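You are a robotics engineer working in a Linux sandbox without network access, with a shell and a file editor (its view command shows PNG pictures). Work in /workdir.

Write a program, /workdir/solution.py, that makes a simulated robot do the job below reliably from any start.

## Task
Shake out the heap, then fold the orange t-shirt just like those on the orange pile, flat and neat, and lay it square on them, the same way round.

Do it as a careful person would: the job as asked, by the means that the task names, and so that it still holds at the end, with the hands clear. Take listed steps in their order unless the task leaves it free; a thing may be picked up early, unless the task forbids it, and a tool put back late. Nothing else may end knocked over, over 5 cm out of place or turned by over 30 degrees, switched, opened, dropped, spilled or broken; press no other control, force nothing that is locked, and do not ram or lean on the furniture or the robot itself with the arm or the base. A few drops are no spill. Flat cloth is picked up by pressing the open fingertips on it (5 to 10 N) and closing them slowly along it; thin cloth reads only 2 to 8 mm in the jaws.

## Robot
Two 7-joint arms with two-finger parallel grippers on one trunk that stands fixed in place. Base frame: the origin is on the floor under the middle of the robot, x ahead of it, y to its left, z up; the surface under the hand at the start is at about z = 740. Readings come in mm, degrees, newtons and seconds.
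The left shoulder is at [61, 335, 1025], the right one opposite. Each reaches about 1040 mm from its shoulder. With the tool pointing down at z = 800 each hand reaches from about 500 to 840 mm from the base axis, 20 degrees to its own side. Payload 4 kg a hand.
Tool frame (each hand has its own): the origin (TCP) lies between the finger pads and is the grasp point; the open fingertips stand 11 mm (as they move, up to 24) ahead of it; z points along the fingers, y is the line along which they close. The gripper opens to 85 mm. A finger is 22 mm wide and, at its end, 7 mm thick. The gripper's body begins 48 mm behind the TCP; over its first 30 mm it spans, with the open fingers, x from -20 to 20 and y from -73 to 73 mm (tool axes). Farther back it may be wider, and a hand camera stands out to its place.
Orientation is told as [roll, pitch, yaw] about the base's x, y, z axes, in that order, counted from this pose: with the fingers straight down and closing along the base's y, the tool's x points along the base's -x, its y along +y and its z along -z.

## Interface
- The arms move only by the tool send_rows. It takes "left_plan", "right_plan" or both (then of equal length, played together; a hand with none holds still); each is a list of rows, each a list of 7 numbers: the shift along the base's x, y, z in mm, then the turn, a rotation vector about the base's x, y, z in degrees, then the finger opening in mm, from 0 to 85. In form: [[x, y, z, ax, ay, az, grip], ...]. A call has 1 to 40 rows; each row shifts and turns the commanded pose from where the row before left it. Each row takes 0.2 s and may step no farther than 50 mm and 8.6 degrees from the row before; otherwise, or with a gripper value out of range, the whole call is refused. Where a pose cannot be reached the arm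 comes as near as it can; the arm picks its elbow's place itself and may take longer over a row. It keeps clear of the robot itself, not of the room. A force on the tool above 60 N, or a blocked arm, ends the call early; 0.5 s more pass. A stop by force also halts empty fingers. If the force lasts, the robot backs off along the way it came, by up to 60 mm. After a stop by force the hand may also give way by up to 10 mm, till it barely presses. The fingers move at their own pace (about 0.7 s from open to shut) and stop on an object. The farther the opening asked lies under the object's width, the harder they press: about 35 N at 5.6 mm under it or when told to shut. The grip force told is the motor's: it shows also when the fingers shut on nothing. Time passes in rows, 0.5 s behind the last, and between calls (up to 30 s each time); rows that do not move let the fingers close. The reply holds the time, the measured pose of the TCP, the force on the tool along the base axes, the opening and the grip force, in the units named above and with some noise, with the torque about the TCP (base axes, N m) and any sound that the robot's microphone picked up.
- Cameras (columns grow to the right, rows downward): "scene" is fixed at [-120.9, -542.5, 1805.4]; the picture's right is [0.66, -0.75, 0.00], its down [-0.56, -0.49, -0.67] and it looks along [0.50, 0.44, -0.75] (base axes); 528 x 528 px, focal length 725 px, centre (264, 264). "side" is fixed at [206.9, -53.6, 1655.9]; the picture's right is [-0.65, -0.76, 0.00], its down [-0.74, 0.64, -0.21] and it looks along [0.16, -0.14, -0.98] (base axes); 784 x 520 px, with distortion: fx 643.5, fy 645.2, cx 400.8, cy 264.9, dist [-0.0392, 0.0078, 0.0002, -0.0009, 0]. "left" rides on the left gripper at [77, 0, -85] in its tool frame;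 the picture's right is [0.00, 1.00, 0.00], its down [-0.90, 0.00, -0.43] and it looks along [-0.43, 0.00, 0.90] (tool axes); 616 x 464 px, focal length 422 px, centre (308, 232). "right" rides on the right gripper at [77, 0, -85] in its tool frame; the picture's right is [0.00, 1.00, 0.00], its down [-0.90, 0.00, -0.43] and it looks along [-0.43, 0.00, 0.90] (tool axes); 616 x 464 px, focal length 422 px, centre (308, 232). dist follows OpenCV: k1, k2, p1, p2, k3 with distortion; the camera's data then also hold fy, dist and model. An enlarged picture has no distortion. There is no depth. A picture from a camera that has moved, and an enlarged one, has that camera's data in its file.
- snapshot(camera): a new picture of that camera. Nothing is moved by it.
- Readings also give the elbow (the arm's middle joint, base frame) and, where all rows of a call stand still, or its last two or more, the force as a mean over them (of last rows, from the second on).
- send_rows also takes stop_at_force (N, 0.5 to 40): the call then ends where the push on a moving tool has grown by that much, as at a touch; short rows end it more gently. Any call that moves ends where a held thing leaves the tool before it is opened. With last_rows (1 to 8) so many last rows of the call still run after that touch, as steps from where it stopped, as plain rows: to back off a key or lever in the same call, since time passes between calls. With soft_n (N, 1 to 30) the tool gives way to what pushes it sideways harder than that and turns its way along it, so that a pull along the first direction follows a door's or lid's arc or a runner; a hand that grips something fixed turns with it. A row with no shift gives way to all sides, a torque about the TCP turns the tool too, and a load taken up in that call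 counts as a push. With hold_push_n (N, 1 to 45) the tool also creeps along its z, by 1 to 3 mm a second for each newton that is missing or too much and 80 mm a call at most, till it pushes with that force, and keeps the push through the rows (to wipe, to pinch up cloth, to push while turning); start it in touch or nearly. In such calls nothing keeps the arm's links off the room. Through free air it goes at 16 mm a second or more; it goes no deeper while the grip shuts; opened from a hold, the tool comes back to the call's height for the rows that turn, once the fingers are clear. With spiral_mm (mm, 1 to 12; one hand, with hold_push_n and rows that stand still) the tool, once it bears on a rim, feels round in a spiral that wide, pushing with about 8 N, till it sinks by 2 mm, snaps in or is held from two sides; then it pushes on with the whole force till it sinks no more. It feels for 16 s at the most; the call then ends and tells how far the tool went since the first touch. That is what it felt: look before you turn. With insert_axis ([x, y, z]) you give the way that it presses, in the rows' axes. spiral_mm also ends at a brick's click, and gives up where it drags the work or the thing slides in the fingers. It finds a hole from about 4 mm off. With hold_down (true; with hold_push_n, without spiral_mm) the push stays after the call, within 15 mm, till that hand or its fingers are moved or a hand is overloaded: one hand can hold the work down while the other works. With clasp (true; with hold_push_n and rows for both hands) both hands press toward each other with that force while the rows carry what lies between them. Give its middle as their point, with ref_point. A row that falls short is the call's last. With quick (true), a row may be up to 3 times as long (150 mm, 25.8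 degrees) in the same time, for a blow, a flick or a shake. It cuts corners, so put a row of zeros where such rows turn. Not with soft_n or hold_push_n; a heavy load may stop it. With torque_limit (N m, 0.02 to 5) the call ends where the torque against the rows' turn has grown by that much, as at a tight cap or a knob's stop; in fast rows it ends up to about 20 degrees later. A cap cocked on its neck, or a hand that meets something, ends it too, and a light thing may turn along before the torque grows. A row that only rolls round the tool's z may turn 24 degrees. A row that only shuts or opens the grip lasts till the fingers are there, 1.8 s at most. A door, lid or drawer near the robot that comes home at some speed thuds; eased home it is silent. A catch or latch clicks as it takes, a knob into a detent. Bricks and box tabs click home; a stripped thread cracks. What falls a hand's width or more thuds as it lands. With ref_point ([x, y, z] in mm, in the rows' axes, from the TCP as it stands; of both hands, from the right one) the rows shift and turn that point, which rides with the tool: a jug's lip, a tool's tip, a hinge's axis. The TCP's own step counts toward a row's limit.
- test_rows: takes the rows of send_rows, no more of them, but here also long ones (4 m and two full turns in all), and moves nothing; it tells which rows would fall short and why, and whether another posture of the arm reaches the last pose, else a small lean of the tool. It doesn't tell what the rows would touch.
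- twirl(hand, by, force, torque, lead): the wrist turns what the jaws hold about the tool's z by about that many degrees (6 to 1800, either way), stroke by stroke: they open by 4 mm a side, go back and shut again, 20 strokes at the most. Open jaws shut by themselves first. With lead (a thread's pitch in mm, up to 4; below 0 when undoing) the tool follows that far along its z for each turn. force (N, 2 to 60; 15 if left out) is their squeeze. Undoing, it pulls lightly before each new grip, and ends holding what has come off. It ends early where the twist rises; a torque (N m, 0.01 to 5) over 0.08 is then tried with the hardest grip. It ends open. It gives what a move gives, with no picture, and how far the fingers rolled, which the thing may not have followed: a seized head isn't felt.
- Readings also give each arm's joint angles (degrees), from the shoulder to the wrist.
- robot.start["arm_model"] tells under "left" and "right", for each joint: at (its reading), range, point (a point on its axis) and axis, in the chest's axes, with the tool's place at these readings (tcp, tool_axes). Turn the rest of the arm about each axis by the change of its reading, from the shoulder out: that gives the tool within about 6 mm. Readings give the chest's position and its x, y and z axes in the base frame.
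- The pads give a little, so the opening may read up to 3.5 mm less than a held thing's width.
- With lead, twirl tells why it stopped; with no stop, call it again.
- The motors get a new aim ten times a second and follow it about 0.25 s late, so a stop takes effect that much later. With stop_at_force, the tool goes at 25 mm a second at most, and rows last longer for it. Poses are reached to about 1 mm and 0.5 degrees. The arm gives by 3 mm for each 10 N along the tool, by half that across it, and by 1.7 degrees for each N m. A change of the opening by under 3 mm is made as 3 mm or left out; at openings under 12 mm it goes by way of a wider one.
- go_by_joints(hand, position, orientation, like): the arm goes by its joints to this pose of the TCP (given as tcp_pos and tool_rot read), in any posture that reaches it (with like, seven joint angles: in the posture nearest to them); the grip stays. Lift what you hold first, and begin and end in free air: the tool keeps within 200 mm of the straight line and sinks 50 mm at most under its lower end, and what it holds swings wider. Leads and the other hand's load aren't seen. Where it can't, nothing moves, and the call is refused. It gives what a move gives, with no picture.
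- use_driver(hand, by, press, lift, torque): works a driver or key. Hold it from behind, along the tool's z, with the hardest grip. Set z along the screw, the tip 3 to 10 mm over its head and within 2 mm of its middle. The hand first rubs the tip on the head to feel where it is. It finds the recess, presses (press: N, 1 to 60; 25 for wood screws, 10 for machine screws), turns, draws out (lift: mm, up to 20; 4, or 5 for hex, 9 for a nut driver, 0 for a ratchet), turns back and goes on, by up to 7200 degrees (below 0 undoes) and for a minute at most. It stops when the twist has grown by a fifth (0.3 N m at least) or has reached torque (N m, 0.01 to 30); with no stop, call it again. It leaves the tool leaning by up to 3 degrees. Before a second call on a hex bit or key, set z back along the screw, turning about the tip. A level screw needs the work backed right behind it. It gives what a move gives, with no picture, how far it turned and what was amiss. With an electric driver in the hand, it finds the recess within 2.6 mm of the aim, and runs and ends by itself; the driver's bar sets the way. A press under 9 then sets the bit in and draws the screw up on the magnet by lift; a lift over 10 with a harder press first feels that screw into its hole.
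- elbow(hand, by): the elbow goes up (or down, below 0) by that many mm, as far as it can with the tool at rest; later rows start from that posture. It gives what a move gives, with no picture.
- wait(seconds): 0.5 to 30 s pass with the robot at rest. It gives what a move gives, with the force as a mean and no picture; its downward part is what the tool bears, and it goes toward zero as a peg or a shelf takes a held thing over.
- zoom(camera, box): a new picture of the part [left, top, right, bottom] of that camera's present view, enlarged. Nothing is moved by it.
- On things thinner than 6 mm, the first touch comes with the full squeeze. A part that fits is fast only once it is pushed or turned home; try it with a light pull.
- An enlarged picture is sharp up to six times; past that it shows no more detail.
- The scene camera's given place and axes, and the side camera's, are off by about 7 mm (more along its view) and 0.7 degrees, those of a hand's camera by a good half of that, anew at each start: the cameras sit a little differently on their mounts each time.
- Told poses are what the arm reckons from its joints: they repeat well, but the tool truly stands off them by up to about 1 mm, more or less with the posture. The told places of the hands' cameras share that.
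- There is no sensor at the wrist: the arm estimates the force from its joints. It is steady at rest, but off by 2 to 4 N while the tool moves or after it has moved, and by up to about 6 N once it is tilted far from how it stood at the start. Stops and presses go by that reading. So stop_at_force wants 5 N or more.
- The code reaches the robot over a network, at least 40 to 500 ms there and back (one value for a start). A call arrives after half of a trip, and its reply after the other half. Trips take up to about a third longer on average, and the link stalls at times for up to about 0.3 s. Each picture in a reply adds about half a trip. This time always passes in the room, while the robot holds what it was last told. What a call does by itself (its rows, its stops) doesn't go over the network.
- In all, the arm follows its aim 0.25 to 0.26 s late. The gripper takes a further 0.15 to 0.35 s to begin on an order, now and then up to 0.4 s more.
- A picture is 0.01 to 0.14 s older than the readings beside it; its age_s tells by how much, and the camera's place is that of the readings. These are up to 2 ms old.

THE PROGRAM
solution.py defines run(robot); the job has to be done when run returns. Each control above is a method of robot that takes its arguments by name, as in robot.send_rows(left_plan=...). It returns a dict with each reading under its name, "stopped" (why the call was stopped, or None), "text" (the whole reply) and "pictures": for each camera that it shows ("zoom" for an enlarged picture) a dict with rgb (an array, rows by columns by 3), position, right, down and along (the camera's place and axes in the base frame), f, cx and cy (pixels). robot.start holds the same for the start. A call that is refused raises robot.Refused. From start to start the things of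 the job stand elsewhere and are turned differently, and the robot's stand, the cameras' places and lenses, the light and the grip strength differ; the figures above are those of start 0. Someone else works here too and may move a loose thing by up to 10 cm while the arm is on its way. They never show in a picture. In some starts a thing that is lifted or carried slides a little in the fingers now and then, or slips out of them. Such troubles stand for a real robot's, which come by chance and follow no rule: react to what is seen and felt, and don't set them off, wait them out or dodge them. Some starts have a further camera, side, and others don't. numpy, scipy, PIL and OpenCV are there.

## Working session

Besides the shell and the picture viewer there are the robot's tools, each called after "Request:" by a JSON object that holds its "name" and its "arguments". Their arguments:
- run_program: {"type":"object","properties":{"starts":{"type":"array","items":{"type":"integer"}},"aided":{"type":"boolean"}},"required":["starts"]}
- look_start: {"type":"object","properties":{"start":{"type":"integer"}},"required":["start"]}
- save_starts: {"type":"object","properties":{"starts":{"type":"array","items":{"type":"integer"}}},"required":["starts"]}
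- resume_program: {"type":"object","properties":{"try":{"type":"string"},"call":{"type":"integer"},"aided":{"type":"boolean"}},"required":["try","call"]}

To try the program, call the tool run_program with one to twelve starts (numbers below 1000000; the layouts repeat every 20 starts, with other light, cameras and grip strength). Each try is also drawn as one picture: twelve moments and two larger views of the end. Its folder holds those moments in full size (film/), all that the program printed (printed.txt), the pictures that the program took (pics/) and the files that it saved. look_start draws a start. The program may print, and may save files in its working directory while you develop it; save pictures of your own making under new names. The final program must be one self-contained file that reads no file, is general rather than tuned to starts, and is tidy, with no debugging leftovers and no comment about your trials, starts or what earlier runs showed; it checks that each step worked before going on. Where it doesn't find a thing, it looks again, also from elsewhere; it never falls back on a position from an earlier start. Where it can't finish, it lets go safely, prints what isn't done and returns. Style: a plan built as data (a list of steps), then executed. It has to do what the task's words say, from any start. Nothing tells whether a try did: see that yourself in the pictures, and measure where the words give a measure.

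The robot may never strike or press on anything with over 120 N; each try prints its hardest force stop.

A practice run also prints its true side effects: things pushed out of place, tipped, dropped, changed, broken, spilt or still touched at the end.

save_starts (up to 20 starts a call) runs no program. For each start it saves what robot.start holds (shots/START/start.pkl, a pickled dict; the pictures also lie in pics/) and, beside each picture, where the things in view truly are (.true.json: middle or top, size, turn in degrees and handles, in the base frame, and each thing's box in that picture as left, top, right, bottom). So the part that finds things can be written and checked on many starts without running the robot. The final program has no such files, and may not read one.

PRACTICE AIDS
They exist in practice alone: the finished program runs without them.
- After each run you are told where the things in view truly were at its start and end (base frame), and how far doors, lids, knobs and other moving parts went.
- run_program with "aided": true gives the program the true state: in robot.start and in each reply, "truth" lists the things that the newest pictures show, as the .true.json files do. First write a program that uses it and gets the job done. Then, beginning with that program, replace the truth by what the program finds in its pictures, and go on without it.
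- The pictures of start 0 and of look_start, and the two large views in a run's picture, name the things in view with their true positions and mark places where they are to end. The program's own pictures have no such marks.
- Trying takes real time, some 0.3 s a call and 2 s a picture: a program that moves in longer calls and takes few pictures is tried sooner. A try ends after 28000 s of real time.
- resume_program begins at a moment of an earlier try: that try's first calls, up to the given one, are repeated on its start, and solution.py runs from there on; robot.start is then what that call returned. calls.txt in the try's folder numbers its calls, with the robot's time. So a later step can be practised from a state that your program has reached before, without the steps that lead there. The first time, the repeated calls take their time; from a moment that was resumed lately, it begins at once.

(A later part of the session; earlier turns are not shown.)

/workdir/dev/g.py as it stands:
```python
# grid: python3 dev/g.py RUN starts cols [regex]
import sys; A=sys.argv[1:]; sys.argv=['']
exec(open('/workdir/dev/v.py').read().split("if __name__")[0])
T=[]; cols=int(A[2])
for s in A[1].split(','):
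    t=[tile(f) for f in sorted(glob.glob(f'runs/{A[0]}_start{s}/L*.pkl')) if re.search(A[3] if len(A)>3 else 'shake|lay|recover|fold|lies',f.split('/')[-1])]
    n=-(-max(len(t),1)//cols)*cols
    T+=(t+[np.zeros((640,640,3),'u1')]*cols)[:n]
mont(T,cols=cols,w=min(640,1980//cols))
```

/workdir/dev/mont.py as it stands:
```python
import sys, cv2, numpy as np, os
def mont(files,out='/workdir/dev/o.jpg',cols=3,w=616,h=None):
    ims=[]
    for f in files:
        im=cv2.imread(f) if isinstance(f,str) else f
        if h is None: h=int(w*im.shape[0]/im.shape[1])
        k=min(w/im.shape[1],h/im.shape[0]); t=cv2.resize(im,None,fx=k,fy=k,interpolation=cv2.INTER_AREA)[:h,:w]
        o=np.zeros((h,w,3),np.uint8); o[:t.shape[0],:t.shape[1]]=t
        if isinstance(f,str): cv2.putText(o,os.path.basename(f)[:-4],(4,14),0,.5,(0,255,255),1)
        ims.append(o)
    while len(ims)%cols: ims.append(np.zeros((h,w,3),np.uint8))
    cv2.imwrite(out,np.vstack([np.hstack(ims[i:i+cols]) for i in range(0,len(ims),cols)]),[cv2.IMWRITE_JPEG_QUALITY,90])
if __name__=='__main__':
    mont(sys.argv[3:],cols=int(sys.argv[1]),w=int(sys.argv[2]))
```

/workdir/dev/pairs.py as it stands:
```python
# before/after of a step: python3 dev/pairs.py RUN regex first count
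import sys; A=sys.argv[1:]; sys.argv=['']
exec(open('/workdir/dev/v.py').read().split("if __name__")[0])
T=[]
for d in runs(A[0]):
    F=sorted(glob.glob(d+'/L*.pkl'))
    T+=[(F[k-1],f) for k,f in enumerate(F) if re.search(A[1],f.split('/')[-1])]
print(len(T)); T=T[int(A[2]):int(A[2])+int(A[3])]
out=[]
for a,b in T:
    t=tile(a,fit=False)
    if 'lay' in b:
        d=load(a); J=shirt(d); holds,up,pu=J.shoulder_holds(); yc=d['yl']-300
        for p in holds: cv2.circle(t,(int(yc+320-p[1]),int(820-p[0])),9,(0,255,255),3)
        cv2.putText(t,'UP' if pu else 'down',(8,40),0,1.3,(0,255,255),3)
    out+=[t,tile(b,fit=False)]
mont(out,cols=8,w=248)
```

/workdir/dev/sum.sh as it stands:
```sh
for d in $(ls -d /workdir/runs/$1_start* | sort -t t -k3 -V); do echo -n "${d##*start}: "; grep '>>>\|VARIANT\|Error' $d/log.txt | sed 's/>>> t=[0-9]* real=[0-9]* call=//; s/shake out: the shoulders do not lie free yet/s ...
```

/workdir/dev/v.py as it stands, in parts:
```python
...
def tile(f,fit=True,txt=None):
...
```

Request:
{"name": "run_program", "arguments": {"starts": [0,1,2,3,4,7,8,9,11,14,15,18], "aided": true}}

```text
start 0: the program ran to its end; ended at 793 s after 302 calls; force stops 0; side effects: none; picture: runs/026_start0/film.png
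truly, at the start (base frame, mm): orange t-shirt middle [418.0, -88.0, 775.0], its own corners (two of the hem, then the upper outer ends) [[499.0, -92.0, 742.0], [423.0, -111.0, 741.0], [401.0, 10.0, 741.0], [479.0, -161.0, 743.0]], the middle of its top edge [327.0, -35.0, 741.0], 17% lying open; folded orange t-shirt middle [473.0, -492.0, 771.0], turned -75.0 degrees; folded orange t-shirt middle [483.0, -479.0, 750.0], turned -77.0 degrees
truly, at the end (base frame, mm): orange t-shirt middle [491.0, 80.0, 754.0], its own corners (two of the hem, then the upper outer ends) [[468.0, 173.0, 750.0], [513.0, 176.0, 743.0], [442.0, 105.0, 761.0], [467.0, 49.0, 756.0]], the middle of its top edge [499.0, 214.0, 755.0], 27% lying open; folded orange t-shirt middle [473.0, -492.0, 771.0], turned -75.0 degrees; folded orange t-shirt middle [483.0, -479.0, 750.0], turned -77.0 degrees
truly, parts that move: door lever turns from 0 (shut) to 40 (open) degrees: -0 at the start, -0 to -0 on the way, -0 at the end
t 793.0

start 1: the program ran to its end; ended at 798 s after 307 calls; force stops 0; side effects: none; picture: runs/026_start1/film.png
truly, at the start (base frame, mm): orange t-shirt middle [417.0, -16.0, 777.0], its own corners (two of the hem, then the upper outer ends) [[405.0, 52.0, 742.0], [435.0, 8.0, 742.0], [427.0, -127.0, 741.0], [354.0, -2.0, 745.0]], the middle of its top edge [410.0, -50.0, 797.0], 16% lying open; folded orange t-shirt middle [404.0, -440.0, 771.0], turned -77.0 degrees; folded orange t-shirt middle [415.0, -427.0, 750.0], turned -80.0 degrees
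truly, at the end (base frame, mm): orange t-shirt middle [490.0, 153.0, 753.0], its own corners (two of the hem, then the upper outer ends) [[459.0, 245.0, 750.0], [533.0, 243.0, 745.0], [440.0, 198.0, 757.0], [506.0, 130.0, 745.0]], the middle of its top edge [488.0, 279.0, 742.0], 28% lying open; folded orange t-shirt middle [404.0, -440.0, 771.0], turned -77.0 degrees; folded orange t-shirt middle [415.0, -427.0, 750.0], turned -80.0 degrees; yellow plug middle [439.0, -849.0, 745.0], turned -90.0 degrees
t 797.8

start 2: the program ran to its end; ended at 454 s after 185 calls; force stops 0; side effects: none; picture: runs/026_start2/film.png
truly, at the start (base frame, mm): orange t-shirt middle [436.0, -118.0, 775.0], its own corners (two of the hem, then the upper outer ends) [[355.0, -113.0, 742.0], [431.0, -95.0, 741.0], [453.0, -216.0, 741.0], [375.0, -45.0, 743.0]], the middle of its top edge [527.0, -171.0, 741.0], 17% lying open; folded orange t-shirt middle [376.0, -553.0, 771.0], turned -82.0 degrees; folded orange t-shirt middle [388.0, -542.0, 750.0], turned -85.0 degrees
truly, at the end (base frame, mm): orange t-shirt middle [339.0, -551.0, 796.0], its own corners (two of the hem, then the upper outer ends) [[424.0, -536.0, 792.0], [423.0, -601.0, 788.0], [392.0, -530.0, 792.0], [352.0, -564.0, 786.0]], the middle of its top edge [439.0, -510.0, 783.0], 27% lying open; folded orange t-shirt middle [376.0, -553.0, 771.0], turned -82.0 degrees; folded orange t-shirt middle [388.0, -542.0, 750.0], turned -85.0 degrees
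t 454.0

start 3: the program ran to its end; ended at 958 s after 347 calls; force stops 0; side effects: none; picture: runs/026_start3/film.png
truly, at the start (base frame, mm): orange t-shirt middle [417.0, -116.0, 777.0], its own corners (two of the hem, then the upper outer ends) [[405.0, -48.0, 742.0], [435.0, -92.0, 742.0], [427.0, -227.0, 741.0], [354.0, -102.0, 745.0]], the middle of its top edge [410.0, -150.0, 797.0], 16% lying open; folded orange t-shirt middle [425.0, -543.0, 771.0], turned -69.0 degrees; folded orange t-shirt middle [433.0, -531.0, 750.0], turned -72.0 degrees
truly, at the end (base frame, mm): orange t-shirt middle [501.0, -145.0, 746.0], its own corners (two of the hem, then the upper outer ends) [[354.0, 108.0, 742.0], [677.0, 94.0, 748.0], [635.0, -230.0, 741.0], [293.0, -229.0, 741.0]], the middle of its top edge [508.0, -253.0, 752.0], 80% lying open; folded orange t-shirt middle [425.0, -543.0, 771.0], turned -69.0 degrees; folded orange t-shirt middle [433.0, -531.0, 750.0], turned -72.0 degrees
t 958.1

start 4: the program ran to its end; ended at 865 s after 338 calls; force stops 0; side effects: none; picture: runs/026_start4/film.png
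truly, at the start (base frame, mm): orange t-shirt middle [436.0, -18.0, 775.0], its own corners (two of the hem, then the upper outer ends) [[355.0, -13.0, 742.0], [431.0, 5.0, 741.0], [453.0, -116.0, 741.0], [375.0, 55.0, 743.0]], the middle of its top edge [527.0, -71.0, 741.0], 17% lying open; folded orange t-shirt middle [513.0, -468.0, 771.0], turned -85.0 degrees; folded orange t-shirt middle [525.0, -460.0, 750.0], turned -87.0 degrees
truly, at the end (base frame, mm): orange t-shirt middle [603.0, -1.0, 746.0], its own corners (two of the hem, then the upper outer ends) [[709.0, 222.0, 760.0], [553.0, 86.0, 757.0], [704.0, -270.0, 758.0], [360.0, 99.0, 744.0]], the middle of its top edge [476.0, -164.0, 745.0], 68% lying open; folded orange t-shirt middle [513.0, -468.0, 771.0], turned -85.0 degrees; folded orange t-shirt middle [525.0, -460.0, 750.0], turned -87.0 degrees; yellow plug middle [439.0, -849.0, 745.0], turned -90.0 degrees
t 864.9

start 7: the program ran to its end; ended at 753 s after 299 calls; force stops 0; side effects: none; picture: runs/026_start7/film.png
truly, at the start (base frame, mm): orange t-shirt middle [437.0, -40.0, 777.0], its own corners (two of the hem, then the upper outer ends) [[449.0, -108.0, 742.0], [419.0, -63.0, 742.0], [427.0, 71.0, 741.0], [500.0, -54.0, 745.0]], the middle of its top edge [444.0, -6.0, 797.0], 17% lying open; folded orange t-shirt middle [518.0, -438.0, 771.0], turned -102.0 degrees; folded orange t-shirt middle [528.0, -441.0, 750.0], turned -105.0 degrees
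truly, at the end (base frame, mm): orange t-shirt middle [497.0, -53.0, 745.0], its own corners (two of the hem, then the upper outer ends) [[325.0, 188.0, 742.0], [654.0, 184.0, 751.0], [731.0, -129.0, 750.0], [253.0, -177.0, 745.0]], the middle of its top edge [515.0, -156.0, 750.0], 81% lying open; folded orange t-shirt middle [518.0, -438.0, 771.0], turned -102.0 degrees; folded orange t-shirt middle [528.0, -441.0, 750.0], turned -105.0 degrees; yellow plug middle [439.0, -849.0, 745.0], turned -90.0 degrees
truly, parts that move: door lever turns from 0 (shut) to 40 (open) degrees: -0 at the start, -0 to -0 on the way, -0 at the end
t 753.4

start 8: the program ran to its end; ended at 791 s after 300 calls; force stops 0; side effects: none; picture: runs/026_start8/film.png
truly, at the start (base frame, mm): orange t-shirt middle [417.0, -16.0, 777.0], its own corners (two of the hem, then the upper outer ends) [[405.0, 52.0, 742.0], [435.0, 8.0, 742.0], [427.0, -127.0, 741.0], [354.0, -2.0, 745.0]], the middle of its top edge [410.0, -50.0, 797.0], 16% lying open; folded orange t-shirt middle [466.0, -461.0, 771.0], turned -88.0 degrees; folded orange t-shirt middle [475.0, -456.0, 750.0], turned -91.0 degrees
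truly, at the end (base frame, mm): orange t-shirt middle [674.0, -51.0, 753.0], its own corners (two of the hem, then the upper outer ends) [[488.0, 116.0, 742.0], [676.0, 191.0, 745.0], [720.0, -186.0, 769.0], [738.0, -107.0, 744.0]], the middle of its top edge [676.0, -259.0, 742.0], 41% lying open; folded orange t-shirt middle [466.0, -461.0, 771.0], turned -88.0 degrees; folded orange t-shirt middle [475.0, -456.0, 750.0], turned -91.0 degrees; yellow plug middle [439.0, -849.0, 745.0], turned -90.0 degrees
t 791.3

start 9: the program ran to its end; ended at 914 s after 322 calls; force stops 0; side effects: none; picture: runs/026_start9/film.png
truly, at the start (base frame, mm): orange t-shirt middle [437.0, -140.0, 777.0], its own corners (two of the hem, then the upper outer ends) [[449.0, -208.0, 742.0], [419.0, -163.0, 742.0], [427.0, -29.0, 741.0], [500.0, -154.0, 745.0]], the middle of its top edge [444.0, -106.0, 797.0], 17% lying open; folded orange t-shirt middle [441.0, -547.0, 771.0], turned -96.0 degrees; folded orange t-shirt middle [450.0, -549.0, 750.0], turned -98.0 degrees
truly, at the end (base frame, mm): orange t-shirt middle [496.0, -134.0, 745.0], its own corners (two of the hem, then the upper outer ends) [[319.0, 121.0, 746.0], [654.0, 115.0, 752.0], [677.0, -230.0, 741.0], [291.0, -205.0, 745.0]], the middle of its top edge [495.0, -343.0, 742.0], 89% lying open; folded orange t-shirt middle [441.0, -547.0, 771.0], turned -96.0 degrees; folded orange t-shirt middle [450.0, -549.0, 750.0], turned -98.0 degrees
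t 913.6

start 11: the program ran to its end; ended at 827 s after 333 calls; force stops 0; side effects: none; picture: runs/026_start11/film.png
truly, at the start (base frame, mm): orange t-shirt middle [418.0, -38.0, 775.0], its own corners (two of the hem, then the upper outer ends) [[499.0, -43.0, 742.0], [423.0, -61.0, 741.0], [401.0, 60.0, 741.0], [479.0, -111.0, 743.0]], the middle of its top edge [327.0, 15.0, 741.0], 17% lying open; folded orange t-shirt middle [498.0, -453.0, 771.0], turned -76.0 degrees; folded orange t-shirt middle [508.0, -440.0, 750.0], turned -78.0 degrees
truly, at the end (base frame, mm): orange t-shirt middle [466.0, -20.0, 745.0], its own corners (two of the hem, then the upper outer ends) [[326.0, 226.0, 742.0], [498.0, 222.0, 753.0], [447.0, -137.0, 755.0], [315.0, -122.0, 742.0]], the middle of its top edge [499.0, -233.0, 742.0], 70% lying open; folded orange t-shirt middle [498.0, -453.0, 771.0], turned -76.0 degrees; folded orange t-shirt middle [508.0, -440.0, 750.0], turned -78.0 degrees; yellow plug middle [439.0, -849.0, 745.0], turned -90.0 degrees
t 827.3

start 14: the program ran to its end; ended at 1004 s after 336 calls; force stops 0; side effects: none; picture: runs/026_start14/film.png
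truly, at the start (base frame, mm): orange t-shirt middle [417.0, -116.0, 777.0], its own corners (two of the hem, then the upper outer ends) [[405.0, -48.0, 742.0], [435.0, -92.0, 742.0], [427.0, -227.0, 741.0], [354.0, -102.0, 745.0]], the middle of its top edge [410.0, -150.0, 797.0], 16% lying open; folded orange t-shirt middle [425.0, -556.0, 771.0], turned -90.0 degrees; folded orange t-shirt middle [433.0, -553.0, 750.0], turned -92.0 degrees
truly, at the end (base frame, mm): orange t-shirt middle [576.0, -115.0, 747.0], its own corners (two of the hem, then the upper outer ends) [[467.0, -52.0, 756.0], [722.0, 150.0, 757.0], [361.0, 10.0, 745.0], [711.0, -379.0, 750.0]], the middle of its top edge [456.0, -259.0, 742.0], 64% lying open; folded orange t-shirt middle [425.0, -556.0, 771.0], turned -90.0 degrees; folded orange t-shirt middle [433.0, -553.0, 750.0], turned -92.0 degrees
truly, parts that move: door lever turns from 0 (shut) to 40 (open) degrees: -0 at the start, -0 to -0 on the way, -0 at the end
t 1003.9

start 15: the program ran to its end; ended at 981 s after 343 calls; force stops 0; side effects: none; picture: runs/026_start15/film.png
truly, at the start (base frame, mm): orange t-shirt middle [417.0, -116.0, 777.0], its own corners (two of the hem, then the upper outer ends) [[405.0, -48.0, 742.0], [435.0, -92.0, 742.0], [427.0, -227.0, 741.0], [354.0, -102.0, 745.0]], the middle of its top edge [410.0, -150.0, 797.0], 16% lying open; folded orange t-shirt middle [490.0, -550.0, 771.0], turned -88.0 degrees; folded orange t-shirt middle [499.0, -545.0, 750.0], turned -90.0 degrees
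truly, at the end (base frame, mm): orange t-shirt middle [612.0, -123.0, 746.0], its own corners (two of the hem, then the upper outer ends) [[494.0, -83.0, 755.0], [700.0, 169.0, 750.0], [402.0, 8.0, 745.0], [708.0, -412.0, 753.0]], the middle of its top edge [501.0, -260.0, 742.0], 61% lying open; folded orange t-shirt middle [490.0, -550.0, 771.0], turned -88.0 degrees; folded orange t-shirt middle [499.0, -545.0, 750.0], turned -90.0 degrees
truly, parts that move: door lever turns from 0 (shut) to 40 (open) degrees: -0 at the start, -0 to -0 on the way, -0 at the end
t 980.9

start 18: the program ran to its end; ended at 785 s after 314 calls; force stops 0; side effects: none; picture: runs/026_start18/film.png
truly, at the start (base frame, mm): orange t-shirt middle [418.0, -138.0, 775.0], its own corners (two of the hem, then the upper outer ends) [[499.0, -143.0, 742.0], [423.0, -161.0, 741.0], [401.0, -40.0, 741.0], [479.0, -211.0, 743.0]], the middle of its top edge [327.0, -85.0, 741.0], 17% lying open; folded orange t-shirt middle [367.0, -577.0, 771.0], turned -88.0 degrees; folded orange t-shirt middle [376.0, -572.0, 750.0], turned -91.0 degrees
truly, at the end (base frame, mm): orange t-shirt middle [620.0, -138.0, 747.0], its own corners (two of the hem, then the upper outer ends) [[515.0, 62.0, 742.0], [742.0, 89.0, 754.0], [550.0, -191.0, 756.0], [442.0, -301.0, 742.0]], the middle of its top edge [724.0, -344.0, 742.0], 61% lying open; folded orange t-shirt middle [367.0, -577.0, 771.0], turned -88.0 degrees; folded orange t-shirt middle [376.0, -572.0, 750.0], turned -91.0 degrees
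truly, parts that move: door lever turns from 0 (shut) to 40 (open) degrees: -0 at the start, -0 to -0 on the way, -0 at the end
t 784.6
```

```bash
cd /workdir; bash dev/sum.sh 026; python3 dev/g.py 026 0,1,2,3 8
```

```text
0: 25 survey+;40 s;70 s;96 shake out+;112 lay flat: a sleeve is hidden;136 s;160 s;185 shake out+;198 lay flat: the fingers shut on nothing;222 s;246 shake out+;262 lay flat+;275 fold far side+;289 fold near side+;302 fold in half+;302 ND;
1: 25 survey+;41 s;65 s;94 s;120 s;145 s;169 shake out+;185 lay flat: it does not lie spread;209 shake out+;225 lay flat: the hem or the collar is turned under;251 shake out+;267 lay flat+;280 fold far side+;293 fold near side+;307 fold in half+;307 ND;
2: 25 survey+;41 s;67 s;106 shake out+;122 lay flat+;135 fold far side+;149 fold near side+;162 fold in half+;185 stack+;
3: 25 survey+;41 s;66 s;91 s;114 s;144 shake out+;161 lay flat: stopped in row 5 (right hand): the held thing left the tool;188 s;213 s;246 shake out+;261 lay flat: it does not lie spread;289 shake out+;305 lay flat: a sleeve is hidden;331 shake out+;347 lay flat: the hem or the collar is turned under;347 ND;
4: 25 survey+;40 s;66 s;91 s;118 s;142 shake out+;157 lay flat: the hem or the collar is turned under;182 shake out+;198 lay flat: a sleeve is hidden;220 s;244 s;269 shake out+;288 lay flat: stopped in row 3 (left hand): the held thing left the tool;314 s;338 shake out+;338 ND;
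7: 25 survey+;41 s;67 s;91 shake out+;106 lay flat: the hem or the collar is turned under;132 shake out+;148 lay flat+;161 fold far side+;174 fold near side+;183 fold in half: a hand fell short of its aim;206 s;233 s;258 s;284 shake out+;299 lay flat: the hem or the collar is turned under;299 ND;
8: 20 survey+;35 s;61 s;90 shake out+;105 lay flat: a sleeve is hidden;131 shake out+;147 lay flat: the hem or the collar is turned under;170 s;194 s;220 shake out+;236 lay flat+;249 fold far side+;262 fold near side+;275 fold in half: the fingers shut on nothing;300 s;300 ND;
9: 20 survey+;36 s;61 s;86 shake out+;101 lay flat: the hem or the collar is turned under;124 s;148 s;173 shake out+;189 lay flat: a sleeve is hidden;215 shake out+;232 lay flat: a hand fell short of its aim;257 s;282 s;307 shake out+;322 lay flat: a sleeve is hidden;322 ND;
11: 25 survey+;40 s;69 s;93 s;118 s;147 s;172 shake out+;187 lay flat: a sleeve is hidden;213 shake out+;229 lay flat: a sleeve is hidden;252 s;276 s;303 shake out+;320 lay flat+;333 fold far side+;333 ND;
14: 25 survey+;41 s;66 s;88 s;116 s;140 s;167 shake out+;183 lay flat: a sleeve is hidden;206 s;229 s;255 shake out+;271 lay flat: a sleeve is hidden;296 shake out+;312 lay flat: a sleeve is hidden;336 shake out+;336 ND;
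15: 25 survey+;41 s;66 s;91 s;122 s;149 s;165 s;191 shake out+;208 lay flat: the hem or the collar is turned under;233 shake out+;249 lay flat: a sleeve is hidden;272 shake out+;281   while recovering: stopped in row 10 (right hand): the arm was blocked;289 lay flat: a hand fell short of its aim;317 s;343 shake out+;343 ND;
18: 25 survey+;40 s;71 shake out: stopped in row 1 (left hand): the held thing left the tool;94 s;118 shake out+;133 lay flat+;147 fold far side+;160 fold near side+;174 fold in half: the folded shirt measures 207 by 233;189 s;216 s;243 s;270 s;291 s;314 s;314 ND;
```

View /workdir/dev/o.jpg

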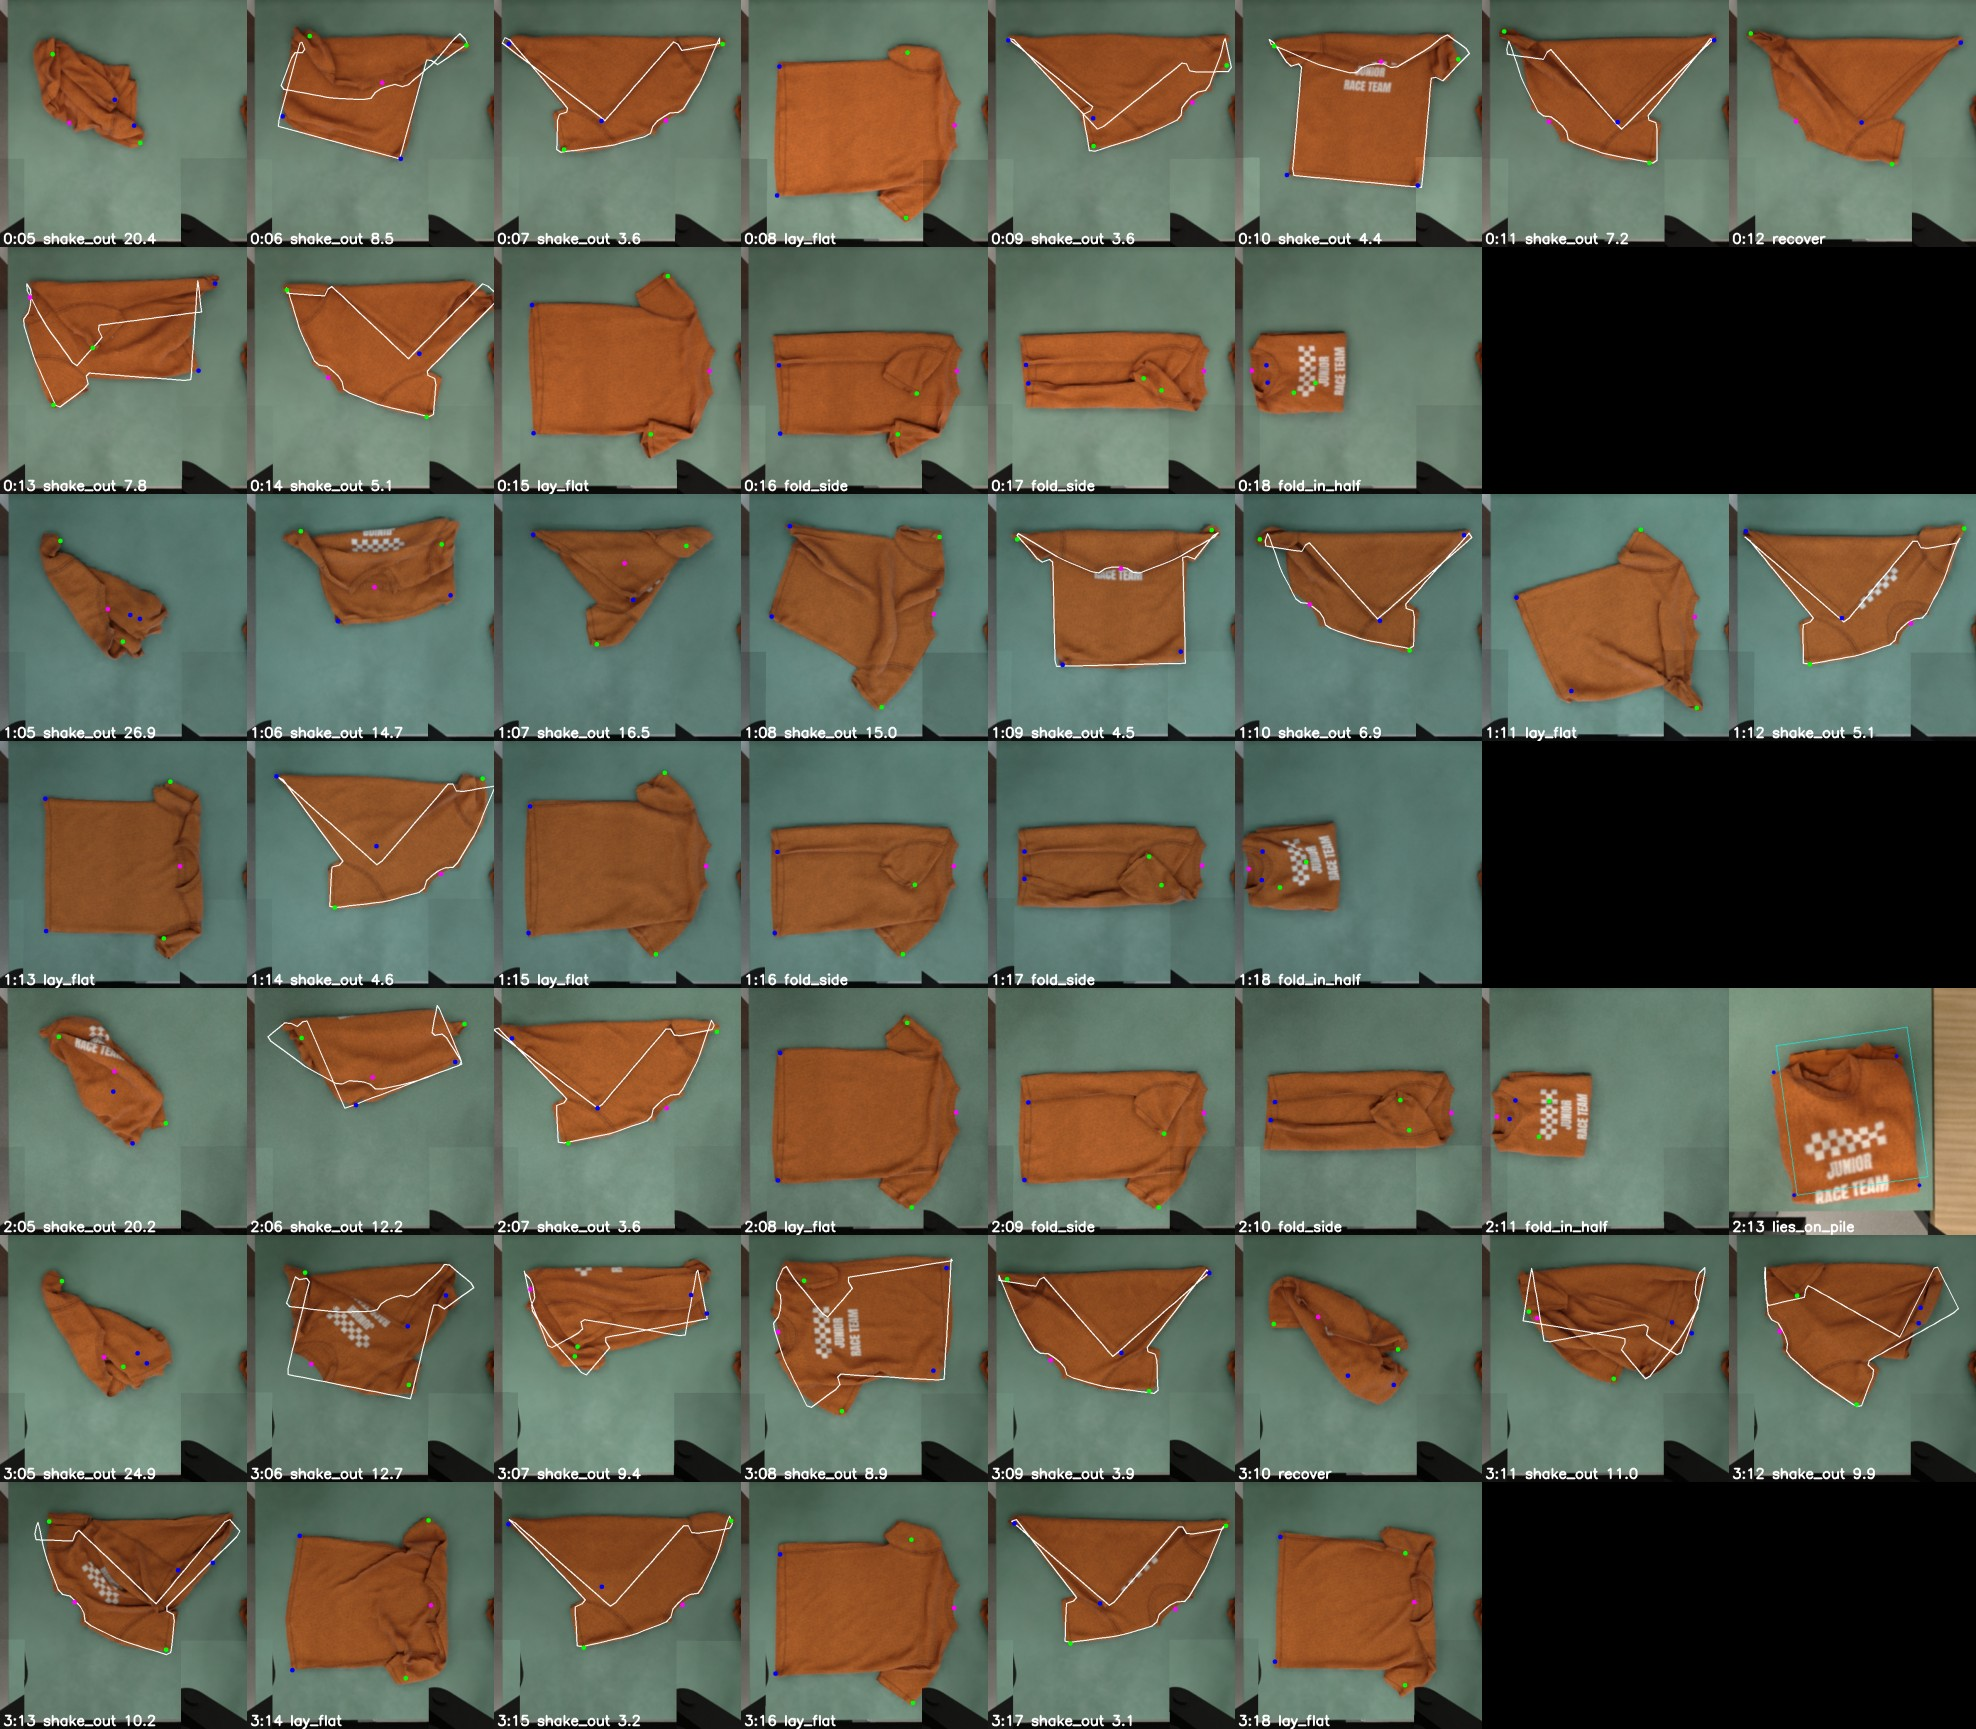

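```bash
cd /workdir; python3 dev/pairs.py 026 'lay_flat' 0 32
```

```text
29
```

View /workdir/dev/o.jpg

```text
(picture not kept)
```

```bash
cd /workdir; f(){ grep "^#" runs/026_start$1/log.txt | awk -v a=$2 -v b=$3 '{n=substr($1,2)+0} n>=a&&n<=b' | cut -c1-420; echo; }; f 7 174 183; f 8 262 270; f 9 216 226; f 15 273 284
```

```text
#174  travel<look<fold_side t=438.7 r=1350  | l [ 436  242 1042] [  0   0 130] F[0.6, 0.6, 0.4] w85.2 j[-28  20 -57  93  17  77  20] 
#175  travel<pinch<fold_over<fold_in_half t=442.7 r=1352  | l [ 561 -222  783] [  9   6 179] F[-2.2, 15.3, 1.7] w42.3 j[ 39  71 -31  39  30  64 -57] | r [ 406 -223  785] [ -2  -1 176] F[4.3, -15.6, -1.2] w42.3 j[ -1  35 -22 122  23  27 -42] 
#176  travel<go_home<put_down<recover t=447.8 r=1358  | l [ 396  496 1025] [ -2   0 111] F[0.1, -0.7, 0.6] w85.2 j[-74  19 -62  99  18  71  77] | r [ 399 -492 1024] [   2    1 -106] F[-0.5, -0.7, -1.4] w85.2 j[-54  12 -33 100   6  68  93] 
#177 go_by_joints unwind<go_home<put_down<recover t=451.2 r=1359  | l [ 401  500 1022] [  0   0 110] F[-0.4, -0.6, 0.7] w85.2 j[-28  12  -1  98   0  70  96] 
#178  travel<look_down<look_down<look<recover t=454.4 r=1360  | l [ 432  267 1171] [  0   0 150] F[0.4, 0.7, 0.4] w85.2 j[  1   9 -11  74   2  97  19] 
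#179  look_down<look_down<look<recover t=456.1 r=1360  | l [ 460   32 1270] [   0   25 -180] F[2.0, -0.5, 0.4] w85.2 j[ 37  16 -18  52  25  96 -47] 
#181  set_grip<look_down<look_down<look<recover t=458.6 r=1362  | l [ 460   31 1270] [  0  25 180] F[1.1, -0.5, -0.1] w0.0 j[ 37  16 -18  52  25  96 -47] 
#183  travel<look<recover t=461.5 r=1364  | l [ 435  243 1041] [  0   0 130] F[0.9, 0.1, 1.2] w85.2 j[ -5  13 -22  94   5  75  32] 

#262  travel<look<fold_side t=696.9 r=2020  | l [ 435  246 1042] [  0   0 130] F[0.7, -0.3, 0.4] w85.2 j[-31  20 -59  94  17  76  20] 
#263  travel<pinch<fold_over<fold_in_half t=701.0 r=2023  | l [ 590 -209  783] [   8    7 -177] F[-1.8, 6.7, -0.1] w42.0 j[ 38  72 -29  35  30  66 -57] | r [ 436 -226  785] [  -1    0 -179] F[0.2, -6.4, 2.4] w42.0 j[ -1  37 -22 116  24  31 -37] 
#264  pinch<fold_over<fold_in_half t=702.7 r=2031  | l [ 590 -210  771] [   8    7 -178] F[-1.4, 2.1, 3.6] w42.0 j[ 39  74 -28  34  30  66 -57] | r [ 437 -226  770] [  -1    0 -179] F[-1.0, -2.9, 0.7] w42.0 j[  0  39 -20 117  25  27 -38] 
#265  pinch<fold_over<fold_in_half t=705.5 r=2044  | l [ 591 -192  770] [   8    7 -177] F[-1.4, 3.8, 6.1] w3.2 j[ 36  71 -28  40  30  62 -58] | r [ 437 -207  768] [  -1    1 -179] F[-0.7, -4.4, 4.5] w0.0 j[  3  39 -20 116  25  27 -40] 
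#266  set_grip<let_go<pinch<fold_over<fold_in_half t=708.0 r=2055  | l [ 591 -192  771] [   8    7 -177] F[-1.0, -0.3, 2.3] w29.9 j[ 36  71 -28  40  30  62 -58] | r [ 437 -207  769] [  -2    1 -180] F[-1.4, -1.6, 0.5] w29.9 j[  3  39 -20 117  24  27 -40] 
#267  let_go<pinch<fold_over<fold_in_half t=710.7 r=2061  | l [ 583 -186  889] [   8    7 -177] F[0.8, -0.5, 0.9] w29.9 j[ 37  63 -28  35  27  75 -56] | r [ 436 -208  891] [  -1    0 -179] F[-1.5, -0.2, -0.6] w29.9 j[ -4  26 -28 109  15  48 -31] 
#268  travel<go_home<put_down<recover t=715.3 r=2063  | l [ 401  501 1023] [  0   0 110] F[0.1, -0.2, -0.2] w85.2 j[-72  22 -62  96  20  74  76] | r [ 400 -499 1023] [   0    0 -110] F[-2.0, -0.3, -0.2] w85.2 j[-56  15 -37  97   9  71  87] 
#269 go_by_joints unwind<go_home<put_down<recover t=718.9 r=2064  | l [ 400  500 1022] [  0   0 110] F[-0.6, 0.8, -1.1] w85.2 j[-27  12  -1  98   0  71  96] 
#270  travel<look_down<look_down<look<recover t=721.4 r=2065  | l [ 430  267 1172] [  0   0 150] F[0.7, 0.2, -0.4] w85.2 j[  1   9 -11  74   2  97  18] 

#216  travel<pinch<lay_flat t=602.3 r=1782  | l [ 426 -134  786] [  0   0 130] F[-1.1, -1.0, 2.2] w30.4 j[ 34  59 -38  72  37  61 -26] | r [ 597 -338  786] [  0   0 130] F[0.0, 0.6, 3.3] w29.5 j[ 19  51  35  87 -34  53 -23] 
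#217  pinch<lay_flat t=604.3 r=1789  | l [ 427 -134  766] [  0   0 130] F[0.2, -0.1, 3.7] w30.4 j[ 34  61 -37  72  38  59 -26] | r [ 597 -338  766] [  0   0 130] F[1.4, 1.8, 2.9] w30.0 j[ 18  53  34  87 -35  51 -22] 
#218  pinch<lay_flat t=611.8 r=1838  | l [ 427 -134  766] [  0   0 130] F[-0.1, 0.2, 7.4] w3.1 j[ 34  60 -37  73  38  58 -26] | r [ 598 -338  766] [  0   0 130] F[0.7, 1.4, 7.1] w4.3 j[ 18  53  34  87 -35  51 -23] 
#219  travel<lay_flat t=615.7 r=1871  | l [ 426  114 1278] [-9  5 90] F[-1.0, -1.4, 1.6] w3.1 j[ -3  20 -64  48  25 110  43] | r [ 426 -166 1281] [-9 -4 90] F[1.3, 1.6, 1.1] w4.0 j[  65   12   59   55  -14  109 -103] 
#220  shake<lay_flat t=621.4 r=1903  | l [ 426  113 1278] [-9  5 90] F[0.3, -1.0, 2.1] w3.1 j[  1  18 -54  49  20 109  46] | r [ 426 -167 1280] [-9 -4 90] F[1.2, 2.6, 2.2] w4.3 j[  65   12   61   55  -15  109 -102] 
#221  travel<lay_flat t=627.4 r=1929  | l [ 358   28 1001] [  0   0 180] F[-0.5, 0.2, 1.9] w3.1 j[ 15  24 -43  92  17  71 -62] | r [630   4 981] [  -4    5 -180] F[-0.8, 3.6, 1.0] w4.0 j[ 42  50  35  46 -28  83 -17] ['left hand out of reach, approached as far as the arm can: row 26 (row 26: the arm would meet the other arm; short by 29.0 mm and 0.0 degrees)']
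#222  travel<put_down<recover t=629.5 r=1937  | l [358  13 951] [  0   0 180] F[0.1, -0.1, 1.7] w3.1 j[ 18  28 -42  96  21  64 -66] | r [632 -14 939] [   0    0 -180] F[0.8, 1.6, 1.4] w4.0 j[ 38  55  31  41 -24  88 -19] ['left hand out of reach, approached as far as the arm can: row 3 (row 3: the arm would meet the other arm; short by 6.0 mm and 0.0 degrees)']
#223  set_grip<let_go<put_down<recover t=632.0 r=1944  | l [357  13 951] [  0   0 180] F[0.0, 0.2, 2.6] w50.4 j[ 18  28 -42  96  21  64 -66] | r [633 -14 940] [   0    0 -180] F[2.2, 2.3, 1.1] w50.4 j[ 38  55  31  41 -24  88 -19] 
#224  let_go<put_down<recover t=639.9 r=1947  | l [ 358   13 1076] [  0   0 180] F[0.7, -1.0, 1.1] w50.4 j[ 17  22 -44  80  15  84 -60] | r [ 631  -14 1062] [   0    1 -180] F[0.1, 0.2, 1.5] w50.4 j[ 29  63 -84   1  84 116 -30] 
#225  travel<go_home<put_down<recover t=645.6 r=1949  | l [ 400  501 1022] [  0   0 110] F[-0.7, 0.5, 1.1] w85.2 j[-53  14 -32  97   8  71  89] | r [ 402 -500 1024] [   1   -1 -110] F[0.6, 0.5, 0.8] w85.2 j[ -74   55 -108   97   53  101   38] 
#226 go_by_joints unwind<go_home<put_down<recover t=652.0 r=1951  | r [ 401 -500 1022] [   0    0 -110] F[-1.1, 1.8, 0.5] w85.2 j[-28  12  -1  98   0  70  96] 

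#273  travel<pinch<lay_flat t=783.3 r=2249  | l [ 430 -145  785] [  0   0 131] F[2.6, 0.4, -0.2] w30.4 j[ 35  60 -38  69  36  62 -26] | r [ 605 -346  785] [  0   0 131] F[-1.7, 0.1, -1.6] w30.4 j[ 10  49  20  84 -20  50 -32] 
#274  pinch<lay_flat t=785.4 r=2253  | l [ 431 -145  766] [  0   0 131] F[0.5, 1.9, -0.1] w30.4 j[ 35  62 -36  69  37  60 -26] | r [ 606 -345  766] [  0   0 131] F[-1.0, 0.8, 0.5] w30.4 j[  9  51  19  85 -20  48 -32] 
#275  pinch<lay_flat t=792.9 r=2293  | l [ 432 -145  766] [  0   1 131] F[1.9, 1.9, 7.4] w3.7 j[ 35  61 -36  70  37  60 -26] | r [ 608 -344  766] [  0   0 131] F[-2.7, 1.0, 6.5] w4.0 j[  9  51  19  85 -20  48 -32] 
#276  travel<lay_flat t=796.9 r=2312  | l [ 425  106 1277] [-9  5 89] F[2.2, -1.6, -1.4] w3.1 j[ -1  20 -61  48  24 110  44] | r [ 424 -175 1277] [-9 -4 90] F[-1.3, 2.9, -0.9] w3.7 j[  46    9   32   56   -7  107 -108] 
#277  shake<lay_flat t=802.4 r=2335  | l [ 424  105 1276] [-9  5 89] F[3.4, -1.8, 0.5] w3.1 j[  1  19 -56  48  21 109  45] | r [ 425 -176 1276] [-9 -4 90] F[-0.8, 2.5, -1.9] w3.7 j[  48    9   34   56   -7  107 -107] 
#278  travel<lay_flat t=809.4 r=2361  | l [358 -23 963] [   0    0 -180] F[2.9, -0.3, 0.0] w3.1 j[ 22  32 -43  89  22  69 -70] | r [631 -33 955] [  -2    3 -180] F[-2.5, 1.1, -1.8] w3.7 j[ 33  49  16  49 -13  80 -21] ['left hand out of reach, approached as far as the arm can: row 27 (row 27: the arm would meet the other arm; short by 13.0 mm and 0.0 degrees)']
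#279  travel<put_down<recover t=810.9 r=2366  | l [358 -35 935] [   0    0 -180] F[2.9, -0.5, -1.4] w3.1 j[ 25  34 -41  90  24  65 -72] | r [632 -47 938] [   0    0 -180] F[-3.1, 1.3, -1.6] w3.7 j[ 32  51  16  47 -13  83 -20] ['left hand out of reach, approached as far as the arm can: row 3 (row 3: the arm would meet the other arm; short by 4.0 mm and 0.0 degrees)']
#280  set_grip<let_go<put_down<recover t=813.5 r=2374  | l [358 -35 936] [   0    0 -180] F[1.5, -1.1, -0.8] w49.9 j[ 25  34 -41  90  24  65 -72] | r [633 -48 938] [   0    0 -180] F[-2.2, 0.2, -0.2] w49.9 j[ 32  51  16  47 -13  83 -20] 
#281  let_go<put_down<recover t=816.5 r=2376 STOP stopped in row 10 (right hand): the arm was blocked; the commanded pose is now the measure | l [ 358  -35 1052] [   0    0 -180] F[0.4, -0.7, 0.4] w49.9 j[ 24  29 -46  76  20  83 -68] | r [ 632  -47 1052] [   0    0 -180] F[-2.6, 0.8, -2.0] w49.9 j[ 29  53  16  22 -13 106 -23] 
#282  travel<go_home<put_down<recover t=821.5 r=2378  | l [ 400  499 1022] [  0   0 110] F[1.2, -0.2, 0.3] w84.9 j[-70  20 -58  97  18  73  78] | r [ 399 -500 1022] [   0    0 -110] F[0.0, 1.4, 0.4] w84.9 j[-13  11  17  99  -4  70 101] 
#283 go_by_joints unwind<go_home<put_down<recover t=825.1 r=2379  | l [ 400  500 1023] [  0   0 110] F[-1.0, 0.3, -0.2] w84.9 j[-27  12  -1  98   0  71  96] 
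#284  travel<look_down<look_down<look<recover t=827.7 r=2380  | l [ 430  212 1171] [  0   0 150] F[2.5, -1.1, -1.1] w84.9 j[  7  11 -14  72   3  97  10] 
```

```bash
cd /workdir; python3 - <<'E'
import sys; sys.argv=['']
exec(open('/workdir/dev/v.py').read().split("if __name__")[0])
T=[]
for s,ns in ((0,(17,18)),(1,(17,18)),(2,(10,11)),(7,(12,13)),(8,(15,16)),(18,(11,12))):
    for n in ns:
        f=glob.glob(f'runs/026_start{s}/L{n:02d}*')[0]
        t=tile(f,fit=False); T.append(np.ascontiguousarray(t[130:490,0:600]))
mont(T,cols=3,w=640)
E
```

```text
(no output)
```

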